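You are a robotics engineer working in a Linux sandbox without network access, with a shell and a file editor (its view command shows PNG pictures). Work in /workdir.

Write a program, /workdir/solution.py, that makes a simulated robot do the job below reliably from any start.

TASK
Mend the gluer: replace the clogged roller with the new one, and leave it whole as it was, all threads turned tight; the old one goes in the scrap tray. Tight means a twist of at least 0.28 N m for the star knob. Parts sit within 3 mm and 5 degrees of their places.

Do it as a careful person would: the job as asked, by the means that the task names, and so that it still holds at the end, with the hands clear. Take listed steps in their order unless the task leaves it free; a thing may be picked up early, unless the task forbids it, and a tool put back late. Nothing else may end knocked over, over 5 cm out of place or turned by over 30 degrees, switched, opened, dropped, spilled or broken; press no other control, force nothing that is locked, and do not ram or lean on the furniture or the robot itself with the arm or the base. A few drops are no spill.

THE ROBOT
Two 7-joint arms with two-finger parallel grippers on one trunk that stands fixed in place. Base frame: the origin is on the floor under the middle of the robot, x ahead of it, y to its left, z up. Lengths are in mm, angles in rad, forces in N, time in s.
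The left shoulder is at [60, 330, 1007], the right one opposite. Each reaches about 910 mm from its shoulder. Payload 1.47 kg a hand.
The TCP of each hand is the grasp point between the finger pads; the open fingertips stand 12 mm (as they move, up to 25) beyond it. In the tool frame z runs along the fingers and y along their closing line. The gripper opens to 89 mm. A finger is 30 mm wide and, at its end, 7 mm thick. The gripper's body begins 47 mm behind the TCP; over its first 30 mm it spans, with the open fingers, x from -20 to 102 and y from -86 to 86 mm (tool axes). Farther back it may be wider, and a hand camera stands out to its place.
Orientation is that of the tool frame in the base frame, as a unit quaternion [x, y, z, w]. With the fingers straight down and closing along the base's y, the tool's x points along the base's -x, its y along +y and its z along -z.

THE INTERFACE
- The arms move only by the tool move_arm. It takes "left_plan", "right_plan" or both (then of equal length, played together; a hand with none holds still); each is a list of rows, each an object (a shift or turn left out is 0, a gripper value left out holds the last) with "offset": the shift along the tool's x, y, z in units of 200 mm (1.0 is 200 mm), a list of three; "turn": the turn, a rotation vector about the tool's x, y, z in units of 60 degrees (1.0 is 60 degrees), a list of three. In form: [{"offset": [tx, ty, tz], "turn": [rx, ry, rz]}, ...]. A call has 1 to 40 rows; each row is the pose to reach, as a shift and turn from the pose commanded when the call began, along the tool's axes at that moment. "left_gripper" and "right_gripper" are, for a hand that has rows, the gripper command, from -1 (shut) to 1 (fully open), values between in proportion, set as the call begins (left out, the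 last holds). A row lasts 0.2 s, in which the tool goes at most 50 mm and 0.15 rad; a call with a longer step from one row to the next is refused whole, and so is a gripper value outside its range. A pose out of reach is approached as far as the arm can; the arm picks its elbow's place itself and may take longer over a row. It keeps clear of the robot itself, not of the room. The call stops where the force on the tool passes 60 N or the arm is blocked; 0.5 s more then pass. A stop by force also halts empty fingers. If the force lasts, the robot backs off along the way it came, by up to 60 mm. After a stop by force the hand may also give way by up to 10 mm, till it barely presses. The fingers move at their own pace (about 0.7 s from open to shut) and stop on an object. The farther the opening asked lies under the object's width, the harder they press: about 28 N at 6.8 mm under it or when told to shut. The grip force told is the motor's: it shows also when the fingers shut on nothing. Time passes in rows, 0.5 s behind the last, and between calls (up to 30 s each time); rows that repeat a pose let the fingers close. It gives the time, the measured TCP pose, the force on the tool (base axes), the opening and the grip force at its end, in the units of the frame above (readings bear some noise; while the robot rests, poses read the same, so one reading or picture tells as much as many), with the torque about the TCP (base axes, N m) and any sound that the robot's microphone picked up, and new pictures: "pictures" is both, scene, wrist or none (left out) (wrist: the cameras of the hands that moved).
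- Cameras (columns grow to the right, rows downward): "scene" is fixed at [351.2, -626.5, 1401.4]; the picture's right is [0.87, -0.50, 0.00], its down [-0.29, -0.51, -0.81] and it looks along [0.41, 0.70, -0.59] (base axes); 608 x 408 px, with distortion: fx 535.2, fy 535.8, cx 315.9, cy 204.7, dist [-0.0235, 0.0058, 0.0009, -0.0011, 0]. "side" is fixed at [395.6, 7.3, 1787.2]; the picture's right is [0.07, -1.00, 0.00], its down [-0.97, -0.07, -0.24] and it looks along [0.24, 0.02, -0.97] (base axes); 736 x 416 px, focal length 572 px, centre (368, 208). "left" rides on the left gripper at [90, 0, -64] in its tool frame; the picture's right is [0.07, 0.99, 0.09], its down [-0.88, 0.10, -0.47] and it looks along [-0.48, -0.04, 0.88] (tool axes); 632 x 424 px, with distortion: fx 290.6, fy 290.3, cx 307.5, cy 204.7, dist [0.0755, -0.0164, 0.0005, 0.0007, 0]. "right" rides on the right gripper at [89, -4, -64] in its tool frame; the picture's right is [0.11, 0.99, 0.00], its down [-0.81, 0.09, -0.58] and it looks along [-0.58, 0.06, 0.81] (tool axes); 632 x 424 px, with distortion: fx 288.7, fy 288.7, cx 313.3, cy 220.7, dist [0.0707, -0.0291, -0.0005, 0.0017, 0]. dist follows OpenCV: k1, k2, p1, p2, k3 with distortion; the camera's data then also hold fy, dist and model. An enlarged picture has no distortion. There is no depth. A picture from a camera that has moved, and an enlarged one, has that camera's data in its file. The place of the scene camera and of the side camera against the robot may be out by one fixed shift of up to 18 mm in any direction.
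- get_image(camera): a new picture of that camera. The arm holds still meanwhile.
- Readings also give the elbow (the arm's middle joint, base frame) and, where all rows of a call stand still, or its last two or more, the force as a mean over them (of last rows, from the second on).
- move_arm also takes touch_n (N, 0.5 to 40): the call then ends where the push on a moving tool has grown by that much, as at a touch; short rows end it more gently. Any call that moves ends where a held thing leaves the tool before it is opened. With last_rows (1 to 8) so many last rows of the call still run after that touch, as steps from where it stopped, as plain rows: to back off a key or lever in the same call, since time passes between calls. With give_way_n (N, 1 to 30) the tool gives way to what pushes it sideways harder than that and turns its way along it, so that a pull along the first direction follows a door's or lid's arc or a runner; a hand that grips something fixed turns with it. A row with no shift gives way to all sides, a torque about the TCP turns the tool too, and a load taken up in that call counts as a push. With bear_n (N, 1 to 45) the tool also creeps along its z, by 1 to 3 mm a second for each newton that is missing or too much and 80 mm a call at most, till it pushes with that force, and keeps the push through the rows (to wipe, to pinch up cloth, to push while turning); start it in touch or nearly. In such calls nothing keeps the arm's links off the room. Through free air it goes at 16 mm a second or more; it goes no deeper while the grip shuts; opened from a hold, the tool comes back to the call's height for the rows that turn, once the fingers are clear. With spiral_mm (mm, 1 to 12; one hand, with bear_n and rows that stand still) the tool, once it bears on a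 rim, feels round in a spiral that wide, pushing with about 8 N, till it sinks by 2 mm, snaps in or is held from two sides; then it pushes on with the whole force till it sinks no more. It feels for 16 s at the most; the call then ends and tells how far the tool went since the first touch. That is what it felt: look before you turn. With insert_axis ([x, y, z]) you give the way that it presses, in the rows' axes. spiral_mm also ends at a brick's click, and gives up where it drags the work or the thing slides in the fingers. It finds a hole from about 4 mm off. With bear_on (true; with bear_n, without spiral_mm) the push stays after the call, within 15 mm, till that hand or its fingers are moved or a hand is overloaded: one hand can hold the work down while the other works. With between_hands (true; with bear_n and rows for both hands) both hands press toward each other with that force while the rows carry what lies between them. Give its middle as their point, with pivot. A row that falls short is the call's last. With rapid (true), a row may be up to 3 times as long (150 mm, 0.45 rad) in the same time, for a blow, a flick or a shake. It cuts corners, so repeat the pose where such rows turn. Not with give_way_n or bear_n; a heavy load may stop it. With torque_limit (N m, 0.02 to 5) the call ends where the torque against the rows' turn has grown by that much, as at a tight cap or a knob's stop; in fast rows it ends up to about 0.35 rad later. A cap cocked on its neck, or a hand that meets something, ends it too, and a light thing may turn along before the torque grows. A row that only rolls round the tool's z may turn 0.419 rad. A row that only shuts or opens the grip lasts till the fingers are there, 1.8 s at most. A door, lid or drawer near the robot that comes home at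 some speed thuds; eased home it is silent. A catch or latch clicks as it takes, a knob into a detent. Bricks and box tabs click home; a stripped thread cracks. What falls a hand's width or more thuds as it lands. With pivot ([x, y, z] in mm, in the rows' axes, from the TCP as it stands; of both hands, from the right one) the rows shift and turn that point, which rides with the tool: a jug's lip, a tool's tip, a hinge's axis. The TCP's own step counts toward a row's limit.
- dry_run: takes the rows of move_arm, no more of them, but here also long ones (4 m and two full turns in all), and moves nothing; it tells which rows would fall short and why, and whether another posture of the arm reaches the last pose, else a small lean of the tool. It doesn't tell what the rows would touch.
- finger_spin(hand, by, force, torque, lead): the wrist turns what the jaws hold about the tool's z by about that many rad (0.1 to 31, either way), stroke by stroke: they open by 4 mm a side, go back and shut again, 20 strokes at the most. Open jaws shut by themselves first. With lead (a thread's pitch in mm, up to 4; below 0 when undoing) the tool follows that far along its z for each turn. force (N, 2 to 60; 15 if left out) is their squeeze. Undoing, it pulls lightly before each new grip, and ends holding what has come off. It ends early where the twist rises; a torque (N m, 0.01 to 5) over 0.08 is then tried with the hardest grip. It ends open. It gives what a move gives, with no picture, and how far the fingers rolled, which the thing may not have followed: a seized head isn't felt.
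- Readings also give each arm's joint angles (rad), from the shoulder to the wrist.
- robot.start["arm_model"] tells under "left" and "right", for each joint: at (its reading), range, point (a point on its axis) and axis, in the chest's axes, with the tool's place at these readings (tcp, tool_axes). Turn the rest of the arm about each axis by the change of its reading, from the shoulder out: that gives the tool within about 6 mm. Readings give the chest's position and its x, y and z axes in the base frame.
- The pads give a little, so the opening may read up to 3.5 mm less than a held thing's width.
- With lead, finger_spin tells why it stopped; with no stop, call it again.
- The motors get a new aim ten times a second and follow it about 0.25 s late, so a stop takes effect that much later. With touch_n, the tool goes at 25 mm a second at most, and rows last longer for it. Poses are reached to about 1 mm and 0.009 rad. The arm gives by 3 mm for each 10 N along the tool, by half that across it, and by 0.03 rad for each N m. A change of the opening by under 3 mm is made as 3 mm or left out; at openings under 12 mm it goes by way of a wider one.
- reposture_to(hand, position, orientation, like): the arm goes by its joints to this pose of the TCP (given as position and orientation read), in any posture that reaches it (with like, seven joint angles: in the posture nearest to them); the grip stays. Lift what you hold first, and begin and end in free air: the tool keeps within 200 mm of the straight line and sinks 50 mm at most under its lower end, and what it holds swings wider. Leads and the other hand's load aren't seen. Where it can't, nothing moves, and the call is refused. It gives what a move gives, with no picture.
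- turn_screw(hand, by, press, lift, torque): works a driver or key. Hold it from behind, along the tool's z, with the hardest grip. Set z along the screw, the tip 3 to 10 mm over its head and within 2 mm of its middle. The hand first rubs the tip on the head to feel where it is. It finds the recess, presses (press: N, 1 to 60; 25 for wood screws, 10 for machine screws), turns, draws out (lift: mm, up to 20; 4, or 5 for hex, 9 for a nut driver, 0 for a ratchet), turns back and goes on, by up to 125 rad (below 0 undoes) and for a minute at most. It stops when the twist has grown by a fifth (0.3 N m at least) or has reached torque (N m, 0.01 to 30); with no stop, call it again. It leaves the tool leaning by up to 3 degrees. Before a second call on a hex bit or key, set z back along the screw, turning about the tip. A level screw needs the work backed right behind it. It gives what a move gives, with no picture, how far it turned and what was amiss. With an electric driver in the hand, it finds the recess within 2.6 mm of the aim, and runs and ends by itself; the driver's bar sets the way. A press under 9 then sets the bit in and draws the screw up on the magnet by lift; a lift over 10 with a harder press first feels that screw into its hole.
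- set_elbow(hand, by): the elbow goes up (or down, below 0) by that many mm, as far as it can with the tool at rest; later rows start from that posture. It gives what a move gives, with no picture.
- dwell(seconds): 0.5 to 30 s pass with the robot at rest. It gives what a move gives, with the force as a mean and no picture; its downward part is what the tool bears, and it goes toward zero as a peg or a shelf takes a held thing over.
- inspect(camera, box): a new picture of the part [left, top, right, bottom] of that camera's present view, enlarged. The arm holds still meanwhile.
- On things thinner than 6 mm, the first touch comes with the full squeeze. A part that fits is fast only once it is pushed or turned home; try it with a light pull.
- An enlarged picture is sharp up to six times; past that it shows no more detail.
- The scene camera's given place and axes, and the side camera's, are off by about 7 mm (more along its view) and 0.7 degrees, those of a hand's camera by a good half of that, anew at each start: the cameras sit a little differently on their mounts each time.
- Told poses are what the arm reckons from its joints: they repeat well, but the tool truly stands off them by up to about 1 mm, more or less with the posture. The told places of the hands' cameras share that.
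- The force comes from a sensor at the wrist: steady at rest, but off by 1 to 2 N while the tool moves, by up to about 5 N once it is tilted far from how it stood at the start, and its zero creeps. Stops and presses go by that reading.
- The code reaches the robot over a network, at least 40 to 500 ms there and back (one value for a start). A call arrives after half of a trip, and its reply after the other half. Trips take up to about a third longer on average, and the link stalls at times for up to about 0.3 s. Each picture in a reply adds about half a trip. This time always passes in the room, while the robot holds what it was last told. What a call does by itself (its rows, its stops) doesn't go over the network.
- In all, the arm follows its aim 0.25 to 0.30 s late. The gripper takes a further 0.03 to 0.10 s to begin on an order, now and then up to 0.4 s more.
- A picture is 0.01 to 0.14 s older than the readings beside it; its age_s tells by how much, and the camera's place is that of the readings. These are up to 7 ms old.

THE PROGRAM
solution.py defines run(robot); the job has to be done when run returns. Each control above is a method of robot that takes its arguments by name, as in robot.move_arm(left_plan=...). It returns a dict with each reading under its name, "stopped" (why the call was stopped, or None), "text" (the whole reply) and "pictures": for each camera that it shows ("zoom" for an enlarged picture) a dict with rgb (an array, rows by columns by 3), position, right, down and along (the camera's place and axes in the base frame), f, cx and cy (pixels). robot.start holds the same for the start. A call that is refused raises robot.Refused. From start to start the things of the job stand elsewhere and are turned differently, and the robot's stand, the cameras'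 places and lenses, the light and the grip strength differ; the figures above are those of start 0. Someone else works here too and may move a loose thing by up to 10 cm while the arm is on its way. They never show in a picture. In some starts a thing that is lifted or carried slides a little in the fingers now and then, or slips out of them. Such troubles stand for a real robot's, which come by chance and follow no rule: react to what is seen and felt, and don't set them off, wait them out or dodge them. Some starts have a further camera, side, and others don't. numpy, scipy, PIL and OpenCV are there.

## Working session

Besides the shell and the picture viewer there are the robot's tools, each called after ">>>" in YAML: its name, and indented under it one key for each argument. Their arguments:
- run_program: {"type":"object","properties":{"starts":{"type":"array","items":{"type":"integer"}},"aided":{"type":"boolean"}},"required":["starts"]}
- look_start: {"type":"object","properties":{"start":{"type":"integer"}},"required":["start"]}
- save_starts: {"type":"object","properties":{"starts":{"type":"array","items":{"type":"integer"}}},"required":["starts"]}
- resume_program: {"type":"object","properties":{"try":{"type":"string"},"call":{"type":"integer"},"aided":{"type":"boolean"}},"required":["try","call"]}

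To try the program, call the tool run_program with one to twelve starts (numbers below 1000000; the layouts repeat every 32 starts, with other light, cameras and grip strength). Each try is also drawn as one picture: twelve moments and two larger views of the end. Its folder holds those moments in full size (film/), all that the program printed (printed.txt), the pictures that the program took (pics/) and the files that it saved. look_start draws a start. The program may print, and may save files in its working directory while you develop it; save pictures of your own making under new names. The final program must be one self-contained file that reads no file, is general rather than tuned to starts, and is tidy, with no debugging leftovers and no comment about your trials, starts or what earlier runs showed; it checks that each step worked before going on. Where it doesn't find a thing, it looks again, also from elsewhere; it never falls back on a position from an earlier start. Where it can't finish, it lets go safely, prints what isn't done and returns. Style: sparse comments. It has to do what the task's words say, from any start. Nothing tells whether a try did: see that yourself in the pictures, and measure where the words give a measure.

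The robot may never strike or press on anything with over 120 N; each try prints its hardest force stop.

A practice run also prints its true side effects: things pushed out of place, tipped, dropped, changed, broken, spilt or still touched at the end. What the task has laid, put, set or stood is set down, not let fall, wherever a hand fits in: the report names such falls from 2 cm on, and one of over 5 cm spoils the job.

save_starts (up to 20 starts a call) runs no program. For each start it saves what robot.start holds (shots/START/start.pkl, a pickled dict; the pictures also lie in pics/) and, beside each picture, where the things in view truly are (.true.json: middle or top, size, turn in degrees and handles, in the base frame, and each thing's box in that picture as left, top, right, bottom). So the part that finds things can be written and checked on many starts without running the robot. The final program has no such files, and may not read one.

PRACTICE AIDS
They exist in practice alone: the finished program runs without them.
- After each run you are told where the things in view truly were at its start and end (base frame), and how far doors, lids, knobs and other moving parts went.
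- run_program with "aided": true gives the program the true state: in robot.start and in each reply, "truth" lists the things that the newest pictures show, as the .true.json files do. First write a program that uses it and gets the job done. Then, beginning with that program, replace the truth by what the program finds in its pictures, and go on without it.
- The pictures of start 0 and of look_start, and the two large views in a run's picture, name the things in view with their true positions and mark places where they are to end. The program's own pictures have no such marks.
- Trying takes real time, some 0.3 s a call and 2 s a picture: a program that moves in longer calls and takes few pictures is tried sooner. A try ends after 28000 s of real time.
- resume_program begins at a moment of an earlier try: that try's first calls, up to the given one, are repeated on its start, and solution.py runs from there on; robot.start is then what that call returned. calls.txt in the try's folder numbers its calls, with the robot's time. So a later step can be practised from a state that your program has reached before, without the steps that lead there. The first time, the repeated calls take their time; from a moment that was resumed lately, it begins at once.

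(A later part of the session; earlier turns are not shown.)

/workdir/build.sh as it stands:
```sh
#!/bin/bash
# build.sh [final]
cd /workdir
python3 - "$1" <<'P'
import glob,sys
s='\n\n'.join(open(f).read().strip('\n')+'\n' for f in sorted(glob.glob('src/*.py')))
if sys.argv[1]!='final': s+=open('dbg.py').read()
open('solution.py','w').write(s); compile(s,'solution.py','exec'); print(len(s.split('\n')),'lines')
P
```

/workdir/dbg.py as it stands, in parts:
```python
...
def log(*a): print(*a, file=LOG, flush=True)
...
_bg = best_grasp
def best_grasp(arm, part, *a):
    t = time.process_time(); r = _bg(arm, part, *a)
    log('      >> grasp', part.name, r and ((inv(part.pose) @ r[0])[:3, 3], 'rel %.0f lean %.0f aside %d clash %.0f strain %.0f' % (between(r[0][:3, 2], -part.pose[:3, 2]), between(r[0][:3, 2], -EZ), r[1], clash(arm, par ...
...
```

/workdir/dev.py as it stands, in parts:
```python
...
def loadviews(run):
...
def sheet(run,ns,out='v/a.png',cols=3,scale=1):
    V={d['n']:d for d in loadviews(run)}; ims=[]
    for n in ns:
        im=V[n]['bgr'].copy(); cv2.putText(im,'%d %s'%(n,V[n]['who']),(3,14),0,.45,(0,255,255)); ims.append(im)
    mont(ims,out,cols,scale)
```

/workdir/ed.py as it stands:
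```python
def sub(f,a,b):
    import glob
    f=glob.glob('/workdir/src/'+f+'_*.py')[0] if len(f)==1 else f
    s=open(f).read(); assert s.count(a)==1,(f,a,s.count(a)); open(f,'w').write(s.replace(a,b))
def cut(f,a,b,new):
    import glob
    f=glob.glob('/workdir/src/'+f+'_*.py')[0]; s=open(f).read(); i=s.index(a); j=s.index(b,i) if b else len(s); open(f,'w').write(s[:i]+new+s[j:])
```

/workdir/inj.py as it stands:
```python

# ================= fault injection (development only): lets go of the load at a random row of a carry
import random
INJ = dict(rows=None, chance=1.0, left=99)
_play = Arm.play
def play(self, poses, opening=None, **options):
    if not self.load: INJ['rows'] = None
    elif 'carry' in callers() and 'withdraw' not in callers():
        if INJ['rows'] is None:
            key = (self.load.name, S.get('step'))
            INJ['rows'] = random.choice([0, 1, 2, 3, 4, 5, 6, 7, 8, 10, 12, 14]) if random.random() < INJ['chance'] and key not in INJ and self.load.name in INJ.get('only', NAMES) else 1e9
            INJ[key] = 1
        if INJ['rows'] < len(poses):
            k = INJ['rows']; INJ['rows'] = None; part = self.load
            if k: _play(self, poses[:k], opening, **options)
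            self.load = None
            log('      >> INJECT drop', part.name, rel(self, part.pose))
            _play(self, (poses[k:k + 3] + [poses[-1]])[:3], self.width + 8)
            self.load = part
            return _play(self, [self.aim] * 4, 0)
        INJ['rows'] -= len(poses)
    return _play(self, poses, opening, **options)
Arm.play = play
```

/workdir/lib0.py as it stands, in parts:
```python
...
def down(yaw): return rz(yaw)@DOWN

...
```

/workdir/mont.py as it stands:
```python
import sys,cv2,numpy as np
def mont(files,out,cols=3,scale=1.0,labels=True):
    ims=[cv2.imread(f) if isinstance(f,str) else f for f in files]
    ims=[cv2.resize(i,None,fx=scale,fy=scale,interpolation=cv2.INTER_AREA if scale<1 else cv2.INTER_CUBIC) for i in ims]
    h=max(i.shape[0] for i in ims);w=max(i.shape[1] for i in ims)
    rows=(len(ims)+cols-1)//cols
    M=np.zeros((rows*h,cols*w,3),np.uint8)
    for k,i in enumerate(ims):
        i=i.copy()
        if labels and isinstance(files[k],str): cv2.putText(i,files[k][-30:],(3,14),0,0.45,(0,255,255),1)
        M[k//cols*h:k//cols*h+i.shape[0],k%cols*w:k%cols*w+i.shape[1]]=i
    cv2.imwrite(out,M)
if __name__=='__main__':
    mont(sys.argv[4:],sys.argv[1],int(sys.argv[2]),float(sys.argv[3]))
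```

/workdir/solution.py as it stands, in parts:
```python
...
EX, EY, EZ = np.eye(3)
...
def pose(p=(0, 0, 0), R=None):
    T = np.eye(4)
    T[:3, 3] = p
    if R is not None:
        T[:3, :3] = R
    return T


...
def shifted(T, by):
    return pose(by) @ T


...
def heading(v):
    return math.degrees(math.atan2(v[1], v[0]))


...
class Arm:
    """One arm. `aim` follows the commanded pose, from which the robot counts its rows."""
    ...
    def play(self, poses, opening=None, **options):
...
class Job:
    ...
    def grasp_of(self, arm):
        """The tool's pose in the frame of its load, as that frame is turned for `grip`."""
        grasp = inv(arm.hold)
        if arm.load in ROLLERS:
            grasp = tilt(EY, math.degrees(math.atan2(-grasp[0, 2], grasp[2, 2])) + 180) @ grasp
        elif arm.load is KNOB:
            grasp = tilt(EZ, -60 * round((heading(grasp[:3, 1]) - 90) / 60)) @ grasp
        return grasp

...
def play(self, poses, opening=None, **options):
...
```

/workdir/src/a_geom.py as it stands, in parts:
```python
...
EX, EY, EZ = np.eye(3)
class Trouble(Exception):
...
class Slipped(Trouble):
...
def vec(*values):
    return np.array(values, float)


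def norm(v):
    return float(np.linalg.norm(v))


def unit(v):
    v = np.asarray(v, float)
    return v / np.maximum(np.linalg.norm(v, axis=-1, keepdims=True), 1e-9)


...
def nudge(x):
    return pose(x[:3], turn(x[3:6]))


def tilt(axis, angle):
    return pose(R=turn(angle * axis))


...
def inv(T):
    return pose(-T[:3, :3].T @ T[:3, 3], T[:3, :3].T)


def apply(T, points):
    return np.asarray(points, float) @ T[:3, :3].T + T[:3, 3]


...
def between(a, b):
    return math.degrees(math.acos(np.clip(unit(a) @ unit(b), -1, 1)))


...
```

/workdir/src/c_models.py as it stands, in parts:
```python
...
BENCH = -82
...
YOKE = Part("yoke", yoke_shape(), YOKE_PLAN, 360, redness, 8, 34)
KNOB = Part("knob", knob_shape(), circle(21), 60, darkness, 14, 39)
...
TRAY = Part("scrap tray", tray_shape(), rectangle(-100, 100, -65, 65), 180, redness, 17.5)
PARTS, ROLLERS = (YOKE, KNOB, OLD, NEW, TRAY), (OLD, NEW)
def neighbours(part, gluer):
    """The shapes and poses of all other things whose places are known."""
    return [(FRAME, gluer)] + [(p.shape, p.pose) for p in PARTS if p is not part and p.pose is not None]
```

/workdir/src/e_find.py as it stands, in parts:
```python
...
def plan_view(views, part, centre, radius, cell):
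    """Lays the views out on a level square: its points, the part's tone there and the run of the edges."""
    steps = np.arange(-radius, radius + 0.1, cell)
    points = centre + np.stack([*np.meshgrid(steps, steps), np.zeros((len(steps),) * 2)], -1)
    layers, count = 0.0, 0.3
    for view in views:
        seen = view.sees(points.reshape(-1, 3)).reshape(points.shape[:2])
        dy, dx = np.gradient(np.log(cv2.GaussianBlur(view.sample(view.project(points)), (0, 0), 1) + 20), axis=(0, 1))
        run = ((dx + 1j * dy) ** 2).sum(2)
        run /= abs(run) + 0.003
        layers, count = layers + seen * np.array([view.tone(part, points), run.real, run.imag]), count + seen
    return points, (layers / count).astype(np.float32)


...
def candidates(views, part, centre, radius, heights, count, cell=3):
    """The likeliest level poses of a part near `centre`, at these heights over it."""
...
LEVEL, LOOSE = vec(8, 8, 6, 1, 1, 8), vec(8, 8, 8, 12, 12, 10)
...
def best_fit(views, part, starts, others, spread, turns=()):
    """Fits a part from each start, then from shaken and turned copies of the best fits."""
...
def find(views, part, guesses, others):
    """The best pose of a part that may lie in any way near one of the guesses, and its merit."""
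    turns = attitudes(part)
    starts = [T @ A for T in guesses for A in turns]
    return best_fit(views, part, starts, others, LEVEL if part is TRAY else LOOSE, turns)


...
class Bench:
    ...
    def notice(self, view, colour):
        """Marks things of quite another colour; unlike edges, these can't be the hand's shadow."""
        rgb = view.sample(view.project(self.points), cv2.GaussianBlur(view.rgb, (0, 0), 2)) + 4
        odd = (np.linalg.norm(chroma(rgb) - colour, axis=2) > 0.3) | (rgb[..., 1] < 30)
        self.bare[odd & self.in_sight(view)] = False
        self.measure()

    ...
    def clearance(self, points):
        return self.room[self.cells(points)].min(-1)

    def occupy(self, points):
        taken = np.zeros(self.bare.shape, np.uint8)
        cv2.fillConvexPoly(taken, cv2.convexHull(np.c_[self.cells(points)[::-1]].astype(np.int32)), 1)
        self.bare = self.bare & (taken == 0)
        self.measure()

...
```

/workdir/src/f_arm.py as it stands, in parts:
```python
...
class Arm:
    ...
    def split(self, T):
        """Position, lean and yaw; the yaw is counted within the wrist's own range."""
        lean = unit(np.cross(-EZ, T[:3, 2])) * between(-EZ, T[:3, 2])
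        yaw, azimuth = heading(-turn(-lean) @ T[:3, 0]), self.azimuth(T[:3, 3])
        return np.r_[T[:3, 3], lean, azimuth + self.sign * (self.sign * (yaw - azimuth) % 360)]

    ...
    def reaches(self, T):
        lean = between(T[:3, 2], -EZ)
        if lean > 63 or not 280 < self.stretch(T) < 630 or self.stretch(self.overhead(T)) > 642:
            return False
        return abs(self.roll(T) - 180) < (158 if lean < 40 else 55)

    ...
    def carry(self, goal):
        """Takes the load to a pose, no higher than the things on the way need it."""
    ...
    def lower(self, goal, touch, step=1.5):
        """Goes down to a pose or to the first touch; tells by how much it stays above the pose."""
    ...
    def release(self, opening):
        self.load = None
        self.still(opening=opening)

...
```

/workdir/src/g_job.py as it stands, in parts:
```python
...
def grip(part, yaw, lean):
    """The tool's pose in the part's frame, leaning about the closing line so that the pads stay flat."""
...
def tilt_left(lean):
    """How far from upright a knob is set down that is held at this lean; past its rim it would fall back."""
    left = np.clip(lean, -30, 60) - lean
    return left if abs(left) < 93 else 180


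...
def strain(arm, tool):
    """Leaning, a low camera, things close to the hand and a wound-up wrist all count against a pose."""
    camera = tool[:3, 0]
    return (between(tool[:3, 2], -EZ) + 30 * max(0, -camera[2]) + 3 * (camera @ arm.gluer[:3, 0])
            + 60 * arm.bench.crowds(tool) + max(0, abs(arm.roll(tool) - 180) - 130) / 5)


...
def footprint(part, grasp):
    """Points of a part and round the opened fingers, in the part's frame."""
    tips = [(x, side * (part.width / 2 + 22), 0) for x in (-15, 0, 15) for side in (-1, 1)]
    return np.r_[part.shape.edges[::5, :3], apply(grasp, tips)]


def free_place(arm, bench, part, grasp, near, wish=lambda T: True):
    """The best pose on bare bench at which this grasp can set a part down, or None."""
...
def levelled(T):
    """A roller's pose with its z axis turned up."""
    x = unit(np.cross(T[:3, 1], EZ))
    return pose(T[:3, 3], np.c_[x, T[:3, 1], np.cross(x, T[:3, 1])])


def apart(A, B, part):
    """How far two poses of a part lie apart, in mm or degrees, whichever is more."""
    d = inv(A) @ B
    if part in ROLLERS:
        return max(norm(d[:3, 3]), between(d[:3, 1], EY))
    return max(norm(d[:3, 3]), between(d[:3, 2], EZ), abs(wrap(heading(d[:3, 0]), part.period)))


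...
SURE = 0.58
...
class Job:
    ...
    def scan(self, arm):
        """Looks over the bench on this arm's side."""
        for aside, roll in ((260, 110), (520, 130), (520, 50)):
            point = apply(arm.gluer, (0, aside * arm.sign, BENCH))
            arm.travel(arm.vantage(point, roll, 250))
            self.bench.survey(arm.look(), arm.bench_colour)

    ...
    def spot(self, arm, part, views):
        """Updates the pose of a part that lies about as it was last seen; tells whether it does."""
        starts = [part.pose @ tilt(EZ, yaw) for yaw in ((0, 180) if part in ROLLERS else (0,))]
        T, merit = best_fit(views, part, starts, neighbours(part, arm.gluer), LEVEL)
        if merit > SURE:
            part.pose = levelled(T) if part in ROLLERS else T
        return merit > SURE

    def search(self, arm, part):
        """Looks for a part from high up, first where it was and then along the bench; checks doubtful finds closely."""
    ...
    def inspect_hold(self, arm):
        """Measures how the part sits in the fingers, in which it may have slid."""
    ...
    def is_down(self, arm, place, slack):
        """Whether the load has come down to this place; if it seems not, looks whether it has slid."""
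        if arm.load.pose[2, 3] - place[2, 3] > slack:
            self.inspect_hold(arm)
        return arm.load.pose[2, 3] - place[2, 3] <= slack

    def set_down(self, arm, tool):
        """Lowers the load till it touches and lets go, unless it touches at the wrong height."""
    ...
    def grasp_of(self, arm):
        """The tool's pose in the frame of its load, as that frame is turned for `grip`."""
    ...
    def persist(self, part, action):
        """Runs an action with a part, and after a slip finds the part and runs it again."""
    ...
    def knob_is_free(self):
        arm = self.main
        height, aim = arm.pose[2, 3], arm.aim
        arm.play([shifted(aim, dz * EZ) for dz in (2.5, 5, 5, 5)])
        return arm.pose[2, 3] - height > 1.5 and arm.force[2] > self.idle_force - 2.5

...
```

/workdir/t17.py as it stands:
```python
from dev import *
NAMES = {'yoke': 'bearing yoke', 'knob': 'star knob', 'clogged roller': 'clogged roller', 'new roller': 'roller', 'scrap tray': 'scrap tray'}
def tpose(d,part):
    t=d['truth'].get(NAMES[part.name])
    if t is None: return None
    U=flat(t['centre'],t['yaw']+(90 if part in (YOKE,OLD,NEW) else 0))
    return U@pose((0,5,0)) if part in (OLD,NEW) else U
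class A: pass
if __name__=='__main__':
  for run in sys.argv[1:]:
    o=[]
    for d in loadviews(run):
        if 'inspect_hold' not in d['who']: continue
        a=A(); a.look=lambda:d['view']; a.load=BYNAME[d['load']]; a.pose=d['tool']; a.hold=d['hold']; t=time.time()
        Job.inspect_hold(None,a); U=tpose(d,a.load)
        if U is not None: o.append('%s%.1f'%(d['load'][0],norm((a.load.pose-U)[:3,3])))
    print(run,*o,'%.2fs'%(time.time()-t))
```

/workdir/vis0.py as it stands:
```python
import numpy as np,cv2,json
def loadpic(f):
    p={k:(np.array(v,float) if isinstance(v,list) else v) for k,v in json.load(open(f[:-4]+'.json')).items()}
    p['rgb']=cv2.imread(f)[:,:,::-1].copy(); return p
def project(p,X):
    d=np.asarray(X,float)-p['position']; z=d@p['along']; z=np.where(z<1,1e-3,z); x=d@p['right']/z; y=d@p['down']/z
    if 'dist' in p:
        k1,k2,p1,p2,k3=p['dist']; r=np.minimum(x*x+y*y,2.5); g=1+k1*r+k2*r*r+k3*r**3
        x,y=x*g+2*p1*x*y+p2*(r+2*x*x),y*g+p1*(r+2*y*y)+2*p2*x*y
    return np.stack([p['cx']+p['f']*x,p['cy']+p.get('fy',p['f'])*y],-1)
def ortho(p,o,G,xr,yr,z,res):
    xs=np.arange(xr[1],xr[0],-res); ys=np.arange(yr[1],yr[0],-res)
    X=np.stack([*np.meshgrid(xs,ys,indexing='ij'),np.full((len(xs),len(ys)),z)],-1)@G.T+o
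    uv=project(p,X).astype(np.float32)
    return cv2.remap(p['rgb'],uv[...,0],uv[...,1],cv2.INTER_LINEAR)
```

```bash
cd /workdir && ./L 024_start31 '^221 ' '^231 ' | cut -c1-190; python3 -c "
from dev import *
sheet('024_start31',[225,230,246,253],cols=4,scale=.6)"
```

```text
221 540.2 l shut<close_on<pick [-21. 1.5 -4.7] r123 l0 s597 w 40.8 f [0.4 0.5 -0.] tq -0.07 0.06 0.07
 >> pick clogged roller True [0.74, 0.72] cpu 1.6
222 543.7 l carry<lay_in_tray<scrap_old_roller [-34.5 172.3 18.9] r110 l0 s512 w 40.4 f [0. -0.2 -1.8] tq 0.04 0.01 0.00
 >> INJECT drop clogged roller [-34.6 172.4 6.1]
223 545.1 l carry<lay_in_tray<scrap_old_roller [-38.2 213.8 4.3] r106 l0 s494 w 48.8 f [0.1 0.2 0.8] tq -0.02 0.01 0.01
224 547.0 l carry<lay_in_tray<scrap_old_roller [-38.2 214.7 4.6] r105 l0 s494 w 38.0 f [-0.8 1.1 1.1] tq 0.03 0.14 -0.11
225 547.9 l look<inspect_hold<lay_in_tray [-38.2 214.7 4.6] r105 l0 s494 w 38.0 f [-1.2 2.1 1.1] tq 0.03 0.12 -0.12
 >> inspect_hold clogged roller hold [-0. 0.1 12.8] at [594.3 146.2 815.2] yaw -3.4 tilt 0.3 ERR [-1.3 51.2 22.2] -8.4 (tilt 32 age 0) [0.19, 0.18, 0.2, 0.2, 0.21, 0.22, 0.22, 0.19] cpu 0.1
 >> spot scrap tray True at [594.9 202.3 757.9] yaw 87.5 tilt 0.1 ERR [-1.1 0.3 -1.1] 0.5 (tilt 0 age 0) [0.98] cpu 0.0
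226 549.9 l carry<set_down<lay_in_tray [-39.4 268.6 -1.5] r101 l1 s476 w 30.4 f [-0.2 -2.5 5.3] tq -0.37 -0.01 -0.03
227 551.1 l scrap_old_roller [-40.1 268.7 56.9] r101 l0 s489 w 30.4 f [-0.1 0.2 -2.2] tq 0.11 -0.01 0.01
228 552.0 l travel<ring<search [-39.3 268.6 61.8] r101 l0 s490 w 30.4 f [-0.1 0.4 -1.5] tq 0.08 -0.01 0.00
229 554.3 l travel<ring<search [-20.2 268.5 137.7] r50 l0 s534 w 88.8 f [0.1 -0.1 0.5] tq 0.04 0.03 0.01
230 555.2 l look<ring<search [-20.3 268.5 137.8] r50 l0 s534 w 88.8 f [0.1 -0.2 0.5] tq 0.03 0.03 0.01
231 558.6 l travel<ring<search [-20.2 268.2 137.8] r135 l0 s533 w 88.8 f [0.4 -0.1 0.] tq 0.04 0.08 0.00
```

View /workdir/v/a.png

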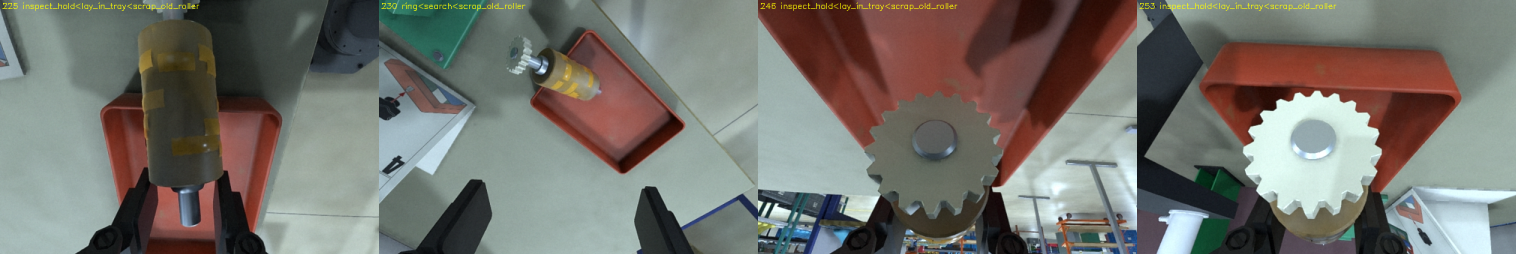

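```bash
cd /workdir && sed -n '158,164p' runs/024_start29/calls.txt | cut -c1-150; cat mkex.sh; ./build.sh final && cat >> solution.py <<'E'

def run(robot):
    a = Arm(robot, "left")
    def say(t): print(t, np.round(a.pose[:3, 3], 1), round(heading(a.pose[:3, 0]), 1), a.width, a.force, a.torque, a.stopped)
    say('start')
    aim = a.aim
    for dz in (2.5, 5, 8, 12):
        a.play([shifted(aim, dz * EZ)] * 3); say('up %s' % dz)
E
```

```text
158 457.6 s move_arm
159 459.1 s move_arm
160 463.3 s move_arm
161 465.2 s move_arm
162 466.7 s move_arm
163 468.9 s move_arm
164 470.1 s move_arm
#!/bin/bash
cat src/[a-g]_*.py $1 > solution.py
1509 lines
```

>>> resume_program:
  try: "024_start29"
  call: 161

```text
start 29: the program ran to its end; ended at 472 s after 4 calls; force stops 0; side effects: cem knob is still touched; picture: runs/025_start29/film.png
truly, at the start (base frame, mm): roller middle [757.0, -62.0, 758.0], turned -161.0 degrees; bearing yoke middle [635.0, 186.0, 812.0], turned -83.0 degrees; star knob middle [676.0, 191.0, 835.0], turned 107.0 degrees; clogged roller middle [614.0, 179.0, 796.0], turned -83.0 degrees; cem scrap top [574.0, 460.0, 734.0], turned -76.0 degrees; scrap tray middle [574.0, 460.0, 748.0], turned -76.0 degrees
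truly, at the end (base frame, mm): roller middle [757.0, -62.0, 758.0], turned -161.0 degrees; bearing yoke middle [635.0, 186.0, 812.0], turned -83.0 degrees; star knob middle [676.0, 191.0, 853.0], turned -10.0 degrees; clogged roller middle [614.0, 179.0, 796.0], turned -83.0 degrees; cem scrap top [574.0, 460.0, 734.0], turned -76.0 degrees; leaflet middle [938.0, 152.0, 863.0], turned -75.0 degrees; roller cradle middle [773.0, -74.0, 748.0], turned -59.0 degrees; scrap tray middle [574.0, 460.0, 748.0], turned -76.0 degrees
start [676.4 190.3 858.2] -68.8 39.1 [-0.18 -0.02 -0.01] [ 0.   -0.04  0.  ] None
up 2.5 [676.6 190.2 860.6] -68.8 39.1 [ 0.43 -0.01 -1.62] [-0.05 -0.04  0.02] None
up 5 [676.3 190.1 863.1] -68.8 39.1 [-0.3   0.01 -0.22] [-0.02 -0.04  0.01] None
up 8 [676.2 190.3 865.9] -68.8 39.1 [-0.51  0.09 -0.23] [-0.04 -0.07  0.01] None
up 12 [676.  190.4 870.2] -68.8 39.1 [-0.58  0.06 -0.21] [-0.02 -0.08  0.01] None
```

```bash
cd /workdir && cat ed.py t21.py | head -50; python3 - <<'E'
from ed import sub
sub('g', "if not arm.stopped and self.knob_is_free():", "if self.knob_is_free():")
sub('e', """for slope in (0, -30, 30)]
    return [np.eye(4)]""", """for slope in (0, -30, 30)]
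    if part is YOKE:
        return [np.eye(4)] + [tilt(axis, slope) for axis in (EX, EY) for slope in (-35, 35)]
    return [np.eye(4)]""")
E
cat > t24.py <<'E'
from t17 import *
V=[d for d in loadviews('024_start8') if 299<d['n']<307]; G=V[0]['G']; views=[d['view'] for d in V]
for p in PARTS: p.pose=V[0]['poses'][p.name]
part=YOKE; c=vec(606,188,796)
g=candidates(views,part,apply(G,(0,30,BENCH)),290,range(10,111,20),30)
for T in g[:14]: print((inv(G)@T)[:3,3],round(heading((inv(G)@T)[:3,0])))
t=time.time(); T,m=find(views,part,[T for T in g if norm(T[:3,3]-c)<70][:5],neighbours(part,G)); print(T[:3,3],between(T[:3,2],EZ),m,time.time()-t)
E
OMP_NUM_THREADS=1 python3 t24.py
```

```text
def sub(f,a,b):
    import glob
    f=glob.glob('/workdir/src/'+f+'_*.py')[0] if len(f)==1 else f
    s=open(f).read(); assert s.count(a)==1,(f,a,s.count(a)); open(f,'w').write(s.replace(a,b))
def cut(f,a,b,new):
    import glob
    f=glob.glob('/workdir/src/'+f+'_*.py')[0]; s=open(f).read(); i=s.index(a); j=s.index(b,i) if b else len(s); open(f,'w').write(s[:i]+new+s[j:])
from t17 import *
import re
def samples(batch):
    out=[]
    for run in sorted(glob.glob('runs/%s_*'%batch),key=lambda r:int(r.split('start')[1])):
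        V=loadviews(run[5:]); n=0; drop=None
        for l in open(run+'/log.txt'):
            m=re.match(r' *(\d+) ',l)
            if m: n=int(m[1])
            m=re.search(r'INJECT drop (.*) \[(.*)\]',l)
            if m: drop=(n,[float(x) for x in m[2].split()])
            if 'left the tool' in l: drop=(n,[float(x) for x in re.search(r'\[([^]]*)\]',l)[1].split()]); print('natural',run,l[:70])
            m=re.search(r'LANDED (.*?) \[([^]]*)\] (\{.*\})',l)
            if m:
                vs=[d for d in V if drop[0]<d['n']<=n]
                out.append(dict(s=int(run.split('start')[1]),part=BYNAME[m[1]],drop=vec(*drop[1]),at=vec(*map(float,m[2].split())),t=eval(m[3]),wide=[d for d in vs if 'wide' in d['who']],near=[d for d in [d for d in V if d['n']>n][:4] if 'near' in d['who']]))
    return out
if __name__=='__main__':
    X=samples('023'); ims={}
    for x in sorted(X,key=lambda x:x['part'].name):
        print(x['s'],x['part'].name,x['drop'].round(),x['at'].round(),'d %.0f'%norm((x['at']-x['drop'])[:2]),'tilt',x['t']['tilt'],len(x['near']))
        ds=x['near'] or x['wide']; c=vec(*x['t']['centre']); d=min(ds,key=lambda d:norm(d['view'].project(c)-(316,170)))
        u=d['view'].project(c); r=int((45 if x['part'] is KNOB else 110)*d['view'].scale(c))
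        im=cv2.resize(cv2.getRectSubPix(d['bgr'],(2*r,2*r),tuple(u)),(260,260),interpolation=cv2.INTER_CUBIC); cv2.putText(im,'%d'%x['s'],(3,16),0,.6,(0,255,255),2); ims.setdefault(0,[]).append(im)
    mont(ims[0],'v/a.png',7,1)
[ 64.4  179.95 -52.  ] -104
[  0.59  27.7  -32.  ] -14
[ 87.33 256.64 -52.  ] 76
[ 72.11 206.51 -52.  ] 76
[ 61.41 180.14 -32.  ] -14
[ 8.49 57.25  8.  ] -14
[ 64.4  179.95 -32.  ] 166
[ 81.85 217.91 -52.  ] -14
[ 93.31 256.26 -52.  ] -14
[ 61.98 189.12   8.  ] 76
[ 12.76  29.93 -32.  ] 16
[ 12.17 162.23  28.  ] -14
[-19.2  -94.29 -72.  ] 86
[-13.86 -10.46 -72.  ] -94
[606.58 188.56 795.67] 50.415503379081485 0.9956140350877193 3.386190176010132
```

```bash
cd /workdir && X='turn_knob|pick .* True|spot scrap|spot .* True' W=135 ./E 024_start30 '===== knob_off' | sed -E 's/\(array\(//; s/np.float32//; s/\[0\.[0-9]+, .*//' | head -120
```

```text
 ===== knob_off after call 52
  place yoke [13.2, 496.5, -74.]), (35.0))
134  inspect_hold knob hold [-0.1 -0. 16.7] yaw 153.8 tilt 1.0 ERR [-0.3 -0.9 -2.] -0.2 (tilt 0) 
134  place knob [130.8, 403.4, -68.]), (28.0))
135  INJECT drop knob [49.7 33.8 44.2]
154  search knob yaw -19.6 tilt 161.6 ERR [-0.5 -1.1 -1.3] -0.6 (tilt 162) G [98.7 64. -62.8] 
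154  grasp knob [-0.8, -7.9, -31.2]), 'rel 145 lean 34 aside 5 clash 2 strain 109')
161  place knob [-52.4, -282. , -61.7]), (25.0))
164  inspect_hold knob hold [13.3 0.3 29.2] yaw -87.0 tilt 86.4 ERR [-0.4 -0.7 -1.3] 21.0 (tilt 85) [0.82,
188  search knob yaw 88.1 tilt 89.4 ERR [0.6 1.2 0.8] -0.9 (tilt 90) G [-51.8 -284.2 -60.8] 
188  grasp knob [0. , 12.7, -28.7]), 'rel 130 lean 41 aside 0 clash 0 strain 43')
190 478.8 l travel<pick<fetch [-74.5 -132.3 93.1] r232 l33 s523 w 55.2 f [-0.1 -0.5 -0.2] tq 0.07 -0.02 0.05 left hand out of reach, ap
201  place knob [-52.4, -282. , -63.7]), (25.0))
203  inspect_hold knob hold [14.4 -0.5 29.2] yaw 90.5 tilt 69.6 ERR [-0.6 -1.1 -0.8] -27.5 (tilt 68) [0.69
227  search knob yaw 84.9 tilt 89.3 ERR [0.4 0.6 0.9] -1.1 (tilt 90) G [-42.9 -283.1 -60.7] 
227  grasp knob [0. , 14.7, -27.5]), 'rel 125 lean 36 aside 0 clash 0 strain 38')
235  place knob [13.6, 511.5, -64.3]), (30.0))
239  inspect_hold knob hold [15.5 -0.1 28.] yaw 135.4 tilt 62.0 ERR [1.4 -0.4 0.2] -26.6 (tilt 67) 
243  inspect_hold knob hold [15.7 -0.3 28.] yaw 135.4 tilt 64.9 ERR [1.5 -0.5 0.2] -29.6 (tilt 69) 
244  place knob None
251  place knob None
257  place knob None
263  place knob None
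269  place knob None
272 684.5 l carry<travel<scan [-0.4 519.9 167.8] r130 l0 s578 w 0.0 f [-0.2 -0.8 -0.3] tq 0.13 -0.03 0.01 heard: thud stopped in row 17
289  search knob yaw -10.0 tilt 179.6 ERR [0.5 -0.4 -1.] 1.0 (tilt 180) G [148.2 364. -68.5] 
289  grasp knob [-4.3, -4.3, -31.2]), 'rel 145 lean 35 aside 0 clash 0 strain 51')
297  place knob [-33.7, 422.7, -61.7]), (32.9535))
300  inspect_hold knob hold [12.8 -0.5 28.6] yaw -100.9 tilt 86.3 ERR [0.9 -0.4 -0.7] -1.9 (tilt 85) [0.91,
322  search knob yaw 74.9 tilt 89.1 ERR [0.5 -0.5 -1.] 1.9 (tilt 90) G [-35.9 416.1 -62.5] 
322  grasp knob [0. , 14.5, 12.3]), 'rel 70 lean 19 aside 0 clash 0 strain 92')
329  place knob [11.6, 436.5, -66.7]), (31.984499))
331  inspect_hold knob hold [-6.2 -0.3 17.7] yaw 75.1 tilt 10.3 ERR [1.4 -0.3 0.1] 1.1 (tilt 11) [1.0, 1.0,
331  place knob [11.6, 436.5, -66.7]), (32.9535))
333  inspect_hold knob hold [-6. -0.1 18.1] yaw 75.1 tilt 10.0 ERR [1.2 -0.3 -0.1] 1.1 (tilt 11) [1.0, 1.0,
355  search knob yaw 15.8 tilt 0.7 ERR [0.1 -0.7 -0.9] 0.8 (tilt 0) G [7.6 438.2 -68.4] 
355  grasp knob [-0., 0., 17.]), 'rel 0 lean 1 aside 0 clash 0 strain -1')
363  place knob [116.6, 433.8, -68.]), (14.0))
365  inspect_hold knob hold [0. -0.2 16.8] yaw 15.5 tilt 1.3 ERR [-0.6 -0.4 -1.5] 0.5 (tilt 1) 
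370 ===== yoke_off after call 370
370  grasp yoke [42. , 0.9, 19.4]), 'rel 2 lean 2 aside 0 clash 0 strain 2')
379  place yoke [-2.2, 481.9, -74.]), (30.0))
380  INJECT drop yoke [-0.4 51.9 37.9]
391  search yoke yaw 37.0 tilt 18.1 ERR [-0.1 -0.4 -0.7] -1.0 (tilt 18) G [18. 89.8 -49.3] 
391  grasp yoke [42. , -1.7, 19.9]), 'rel 4 lean 17 aside 0 clash 0 strain 19')
399  place yoke [-2.6, 466.9, -74.]), (30.0))
402  inspect_hold yoke hold [-0.1 42.1 21.2] yaw 105.2 tilt 0.7 ERR [1. -0.1 -1.4] 1.2 (tilt 0) 
407 ===== scrap_old_roller after call 407
407  grasp old [0. , 0. , 12.7]), 'rel 0 lean 0 aside 0 clash 0 strain -0')
416  INJECT drop old [-21.1 0.2 30.9]
427  search old yaw 2.3 tilt 0.0 ERR [0.1 -0.6 -0.7] 1.3 (tilt 100) G [-19.3 0. -16.3] 
427  grasp old [0. , -0. , 12.7]), 'rel 0 lean 0 aside 0 clash 0 strain 0')
436  inspect_hold old hold [0.1 0.5 12.8] yaw 2.8 tilt 0.6 ERR [-0.1 -1.1 -1.3] 0.8 (tilt 101) [
450  search old yaw 3.3 tilt 0.5 ERR [-0. -0.6 -0.3] 1.3 (tilt 86) G [5.1 277.3 -56.8] 
450 ===== fit_new_roller after call 450
450  grasp new [-3.5, -0.4, 12.3]), 'rel 16 lean 16 aside 0 clash 0 strain 19')
460  INJECT drop new [15.3 -93.3 35.4]
471  search new yaw 16.1 tilt 0.1 ERR [-2.1 -0.6 3.1] -0.9 (tilt 37) G [190.6 -118.9 -59.4] 
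471  grasp new [-1.6, 0. , 13.6]), 'rel 28 lean 28 aside 5 clash 2 strain 87')
480  inspect_hold new hold [1.7 -0.1 13.3] yaw 1.2 tilt 28.6 ERR [-0.1 2.2 2.2] 0.2 (tilt 76) 
485  inspect_hold new hold [1.2 -0. 13.5] yaw 0.8 tilt 28.6 ERR [-0.1 1.4 1.8] -1.2 (tilt 76) 
488 ===== yoke_on after call 488
488  grasp yoke [42. , 0.9, 19.4]), 'rel 2 lean 2 aside 0 clash 0 strain 5')
499  INJECT drop yoke [-3.6 415.5 -24.1]
510  search yoke yaw 92.8 tilt 18.4 ERR [-0. -1.1 -0.1] 0.8 (tilt 19) G [-4.1 424.2 -54.6] 
510  grasp yoke [42. , 0.9, 19.4]), 'rel 2 lean 18 aside 0 clash 2 strain 21')
520  inspect_hold yoke hold [0.8 42.1 19.9] yaw 2.6 tilt 0.4 ERR [0.2 -2. -1.] 0.6 (tilt 0) 
525 ===== knob_on after call 525
525  grasp knob [-0.3, -0.6, 16.9]), 'rel 4 lean 4 aside 0 clash 0 strain 5')
535  INJECT drop knob [97.9 317.9 -19.6]
546  search knob yaw -84.0 tilt 179.4 ERR [-1.2 0.6 0.6] 1.0 (tilt 180) G [154.7 316.8 -67.] 
546  grasp knob [-5.9, 1.6, -31.2]), 'rel 145 lean 35 aside 0 clash 0 strain 51')
554  place knob [-18.7, 422.3, -61.7]), (30.0))
557  inspect_hold knob hold [12.8 -0.3 28.6] yaw 47.1 tilt 86.5 ERR [0.7 -0. 0.4] -11.9 (tilt 85) 
579  search knob yaw 61.0 tilt 89.4 ERR [0.8 -0.8 -1.1] 1.0 (tilt 90) G [-20.5 417.2 -62.6] 
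579  grasp knob [-0. , 14.5, 12.3]), 'rel 70 lean 19 aside 0 clash 5 strain 92')
584 1416.3 l lower<pick<fetch [-9.8 411.2 -34.1] r141 l20 s566 w 54.8 f [0. -0.4 0.] tq 0.09 0.02 -0.01 TOUCH
585  grasp knob [5. , 14.5, 12.3]), 'rel 70 lean 19 aside -5 clash 2 strain 92')
591  place knob [11.6, 436.5, -66.6]), (30.0))
593  inspect_hold knob hold [-6.9 0.6 17.] yaw 59.9 tilt 9.3 ERR [0.7 -1.8 0.6] -4.1 (tilt 11) 
615  search knob yaw 3.6 tilt 0.6 ERR [0.1 -0.4 -0.9] 1.6 (tilt 0) G [7.7 440.5 -68.4] 
615  grasp knob 
624  inspect_hold knob hold [-0.1 -0.2 19.7] yaw 154.1 tilt 2.8 ERR [0. 0.2 -0.9] 0.1 (tilt 4) 
736 ===== check after call 736
743 calls 743 pictures 181 sim 1814.2 real 1676
```

```bash
cd /workdir && python3 - <<'E'
import glob,re,collections,numpy as np
S=collections.defaultdict(list)
for f in glob.glob('runs/02[0-4]_*/log.txt'):
    for l in open(f):
        m=re.search(r'inspect_hold (.*) hold.* \[([0-9., ]+)\] cpu',l)
        if m: S[m[1]].append((max(map(float,m[2].split(','))),f[5:-8]))
for k,v in S.items(): v.sort(); print(k,len(v),v[:8],np.median([a for a,_ in v]))
E
grep -h 'left the tool' runs/0*/log.txt | sed -E 's/ q( -?[0-9.]+){7}//; s/  +/ /g; s/tq .* (heard|stopped)/\1/' | cut -c1-190
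```

```text
knob 79 [(0.43, '023_start1'), (0.58, '024_start30'), (0.67, '022_start11'), (0.7, '022_start11'), (0.71, '022_start5'), (0.71, '023_start24'), (0.71, '024_start30'), (0.72, '022_start7')] 0.81
yoke 56 [(0.68, '023_start27'), (0.93, '022_start10'), (0.93, '023_start22'), (0.93, '023_start23'), (0.94, '022_start6'), (0.95, '023_start0'), (0.97, '022_start12'), (0.97, '023_start20')] 1.0
clogged roller 37 [(0.22, '024_start31'), (0.47, '023_start28'), (0.55, '024_start31'), (0.56, '024_start31'), (0.59, '024_start31'), (0.66, '022_start7'), (0.67, '024_start31'), (0.68, '022_start12')] 0.76
new roller 48 [(0.1, '023_start1'), (0.11, '023_start1'), (0.11, '023_start1'), (0.12, '023_start1'), (0.12, '023_start1'), (0.12, '023_start1'), (0.12, '023_start1'), (0.12, '023_start1')] 0.78
knob True 37 [(0.61, '021_start4'), (0.77, '021_start3'), (0.77, '021_start4'), (0.78, '021_start17'), (0.78, '021_start3'), (0.79, '021_start25'), (0.79, '021_start4'), (0.8, '021_start17')] 0.82
yoke True 20 [(0.81, '021_start13'), (0.85, '021_start25'), (0.89, '021_start13'), (0.92, '021_start13'), (0.96, '021_start25'), (0.97, '021_start25'), (0.97, '021_start25'), (0.97, '021_start3')] 0.99
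clogged roller True 8 [(0.71, '021_start17'), (0.72, '021_start13'), (0.74, '021_start17'), (0.75, '021_start3'), (0.78, '021_start13'), (0.78, '021_start25'), (0.78, '021_start3'), (0.81, '021_start25')] 0.765
new roller True 10 [(0.66, '021_start3'), (0.68, '021_start3'), (0.83, '021_start13'), (0.84, '021_start17'), (0.85, '021_start25'), (0.86, '021_start25'), (0.87, '021_start17'), (0.89, '021_start13')] 0.855
185 456.8 l rise<set_down<park [ 84.5 526.2 8.3] r42 l1 s627 w 0.0 f [ 0.3 -0.1 0. ] stopped in row 4 (left): the held thing left the tool; the commanded pose is now the measured one
165 396.8 l travel<lay_in_tray<scrap_old_roller [-20.1 1. 85.8] r296 l0 s552 w 4.8 f [0.2 0.3 0.2] stopped in row 2 (left): the held thing left the tool; the commanded pose is now the measur
199 452.0 l travel<insert<put_back [ 76.2 274.6 56. ] r271 l2 s561 w 0.0 f [ 0. 0.5 -0.4] stopped in row 8 (left): the held thing left the tool; the commanded pose is now the measured one
198 456.9 r travel<insert<put_back [ 127.5 -220.3 85.4] r82 l6 s636 w 0.0 f [ 0.5 -0.9 0.1] stopped in row 3 (right): the held thing left the tool; the commanded pose is now the measured one
203 511.8 r travel<insert<put_back [ 86.7 -318.4 36.4] r76 l3 s633 w 0.0 f [ 0.1 -0.2 0.3] stopped in row 1 (right): the held thing left the tool; the commanded pose is now the measured one
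156 370.5 r rise<pick<yoke_off [42.1 0.6 64.1] r116 l0 s593 w 0.0 f [ 0.4 -0.8 -0.1] stopped in row 4 (right): the held thing left the tool; the commanded pose is now the measured one
272 684.5 l carry<travel<scan [ -0.4 519.9 167.8] r130 l0 s578 w 0.0 f [-0.2 -0.8 -0.3] stopped in row 17 (left): the held thing left the tool; the commanded pose is now the measured one
```

```bash
cd /workdir && python3 - <<'E'
from ed import sub, cut
sub('g', """            grasp, left = grip(part, 0, lean), abs(tilt_left(lean))
            for tool in (T @ tilt(EZ, spin) @ grasp for spin in range(0, 360, 15)):
                if abs(tool[2, 1]) < 0.5 and arm.reaches(tool):
                    yield 100 * (left > 10) + 100 * (left > 85) + left / 4 + 90 * abs(tool[2, 1]) + strain(arm, tool), tool
""", """            grasp, left = grip(part, 0, lean), abs(tilt_left(lean))
            cost = np.interp(left, (0, 10, 25, 35, 85, 90, 180), (0, 3, 100, 250, 260, 360, 500))
            for tool in (T @ tilt(EZ, spin) @ grasp for spin in range(0, 360, 15)):
                if abs(tool[2, 1]) < 0.5 and arm.reaches(tool):
                    yield cost + 90 * abs(tool[2, 1]) + strain(arm, tool), tool
""")
sub('e', 'def best_fit(views, part, starts, others, spread, turns=()):', 'def best_fit(views, part, starts, others, spread, turns=(), enough=GOOD):')
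sub('e', 'results[0][1] > 0.78 and', 'results[0][1] > enough and')
sub('e', "LEVEL, LOOSE = vec", "SURE, GOOD = 0.58, 0.78\nLEVEL, LOOSE = vec")
sub('g', "SURE = 0.58\n", "")
cut('g', "    def spot(self", "    def search(self", '''    def spot(self, arm, part, views, least=SURE, enough=GOOD):
        """Updates the pose of a part that lies about as it was last seen; tells whether it does."""
        starts = [part.pose @ tilt(EZ, yaw) for yaw in ((0, 180) if part in ROLLERS else (0,))]
        T, merit = best_fit(views, part, starts, neighbours(part, arm.gluer), LEVEL, enough=enough)
        if merit > least:
            part.pose = levelled(part, T)
        return merit > least

''')
sub('g', "self.spot(arm, TRAY, views)\n", "self.spot(arm, TRAY, views, least=GOOD)\n")
sub('g', "merit > 0.78 and part", "merit > GOOD and part")
sub('g', "part.pose = levelled(T) if part in ROLLERS else T", "part.pose = levelled(part, T)")
cut('g', "def levelled(T):", "def apart(", '''def levelled(part, T):
    """A part's pose with its z axis turned up, as far as that makes no difference."""
    if part in (KNOB, YOKE):
        return T
    along = unit(T[:3, 1] * (1, 1, part is not TRAY))
    x = unit(np.cross(along, EZ))
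    return pose(T[:3, 3], np.c_[x, along, np.cross(x, along)])


''')
sub('g', "if not self.spot(arm, TRAY, [self.inspect_hold(arm)]):", "if not self.spot(arm, TRAY, [self.inspect_hold(arm)], enough=SURE):")
sub('g', """        if share > 0.5:
            arm.hold = nudge(x) @ arm.hold
""", """        if share < 0.33:
            arm.lower(shifted(arm.aim, (arm.gluer[2, 3] + BENCH - arm.aim[2, 3]) * EZ), 3, 2.5)
            arm.release(part.width + 16)
            raise Slipped(arm, part)
        if share > 0.5:
            arm.hold = nudge(x) @ arm.hold
""")
sub('g', '"""Measures how the part sits in the fingers, in which it may have slid."""', '"""Measures how the load sits in the fingers, in which it may have slid; if it is half out, puts it down."""')
sub('g', "self.is_down(arm, place, 5):", "self.is_down(arm, place, 5 + between(tool[:3, 2], -EZ) / 8):")
cut('g', "    def park(self", "    def persist(self", '''    def place_for(self, arm, near, spared, wish=lambda T: True):
        bench, part = copy.copy(self.bench), arm.load
        for area in spared + [apply(p.pose, p.body) for p in PARTS if p is not part and p.pose is not None]:
            bench.occupy(area)
        return free_place(arm, bench, part, self.grasp_of(arm), near, wish)

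    def park(self, arm, wish=lambda T: True, reserved=(), near=None):
        """Sets the load down on bare bench, if it can at a place that meets the wish and spares the reserved ones."""
        part, near = arm.load, arm.gluer[:3, 3] if near is None else near
        touched, scanned = [], False
        for _ in range(8):
            demands = [([*reserved, *touched], wish), (touched, wish)] + [(touched,), ([],)] * scanned
            place = next((T for T in (self.place_for(arm, near, *demand) for demand in demands) if T is not None), None)
            if place is None:
                self.scan(arm)
                scanned = True
                continue
            arm.carry(shifted(place @ self.grasp_of(arm), 50 * EZ))
            self.bench.notice(self.inspect_hold(arm), arm.bench_colour)
            area = apply(place, footprint(part, self.grasp_of(arm)))
            if self.bench.clearance(area) > 4:
                if self.set_down(arm, place @ self.grasp_of(arm)):
                    return
                touched.append(area)
        raise Trouble(f"there is no free place for the {part.name}")

''')
sub('g', "        arm, reserved = self.main, None\n", "        arm = self.main\n")
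sub('g', """        if place is not None:
            reserved = apply(place, footprint(YOKE, grasp))
""", """        reserved = [] if place is None else [apply(place, footprint(YOKE, grasp))]
""")
E
grep -n "place knob" -B4 runs/024_start30/log.txt | sed -n '/^.*331 /,+3p' | cut -c1-200; python3 -c "
from dev import *
sheet('024_start30',[331,593],cols=2,scale=.8)"
```

```text
397-331  829.1 l look<inspect_hold<park               [  0.1 438.8  -3.3] r152 l60 s363 q -1.5 1.1 1.2 2.4 0.1 -0.4 -1.3 w 44.0 f [-0.4 -0.6 -0.5] tq 0.05 -0.04 0.10
398-      >> inspect_hold knob hold [-6.2 -0.3 17.7] at [642.4 455.7 812.1] yaw 75.1 tilt 10.3 ERR [ 1.4 -0.3  0.1] 1.1 (tilt 11 age 0) [1.0, 1.0, 1.0, 1.0, 1.0, 1.0, 1.0, 1.0] cpu 0.1
399:      >> place knob (array([ 11.6, 436.5, -66.7]), np.float32(32.9535)) cpu 0.2
--
```

View /workdir/v/a.png

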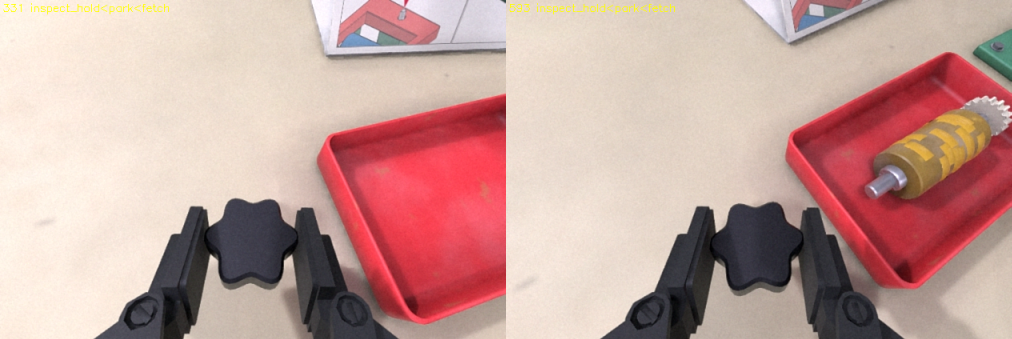

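```bash
cd /workdir && python3 - <<'E'
from ed import sub, cut
sub('g', "grasp = tilt(EZ, -60 * round((heading(grasp[:3, 1]) - 90) / 60)) @ grasp", "grasp = tilt(EZ, 90 - heading(grasp[:3, 1])) @ grasp")
sub('dbg.py', "def best_grasp(arm, part, *a):", "def best_grasp(arm, part, *a):  ")
E
./build.sh && cat inj.py >> solution.py && sed -i 's/INJ = dict(rows=None, chance=1.0/INJ = dict(rows=None, chance=0.5/' solution.py
```

```text
1632 lines
```

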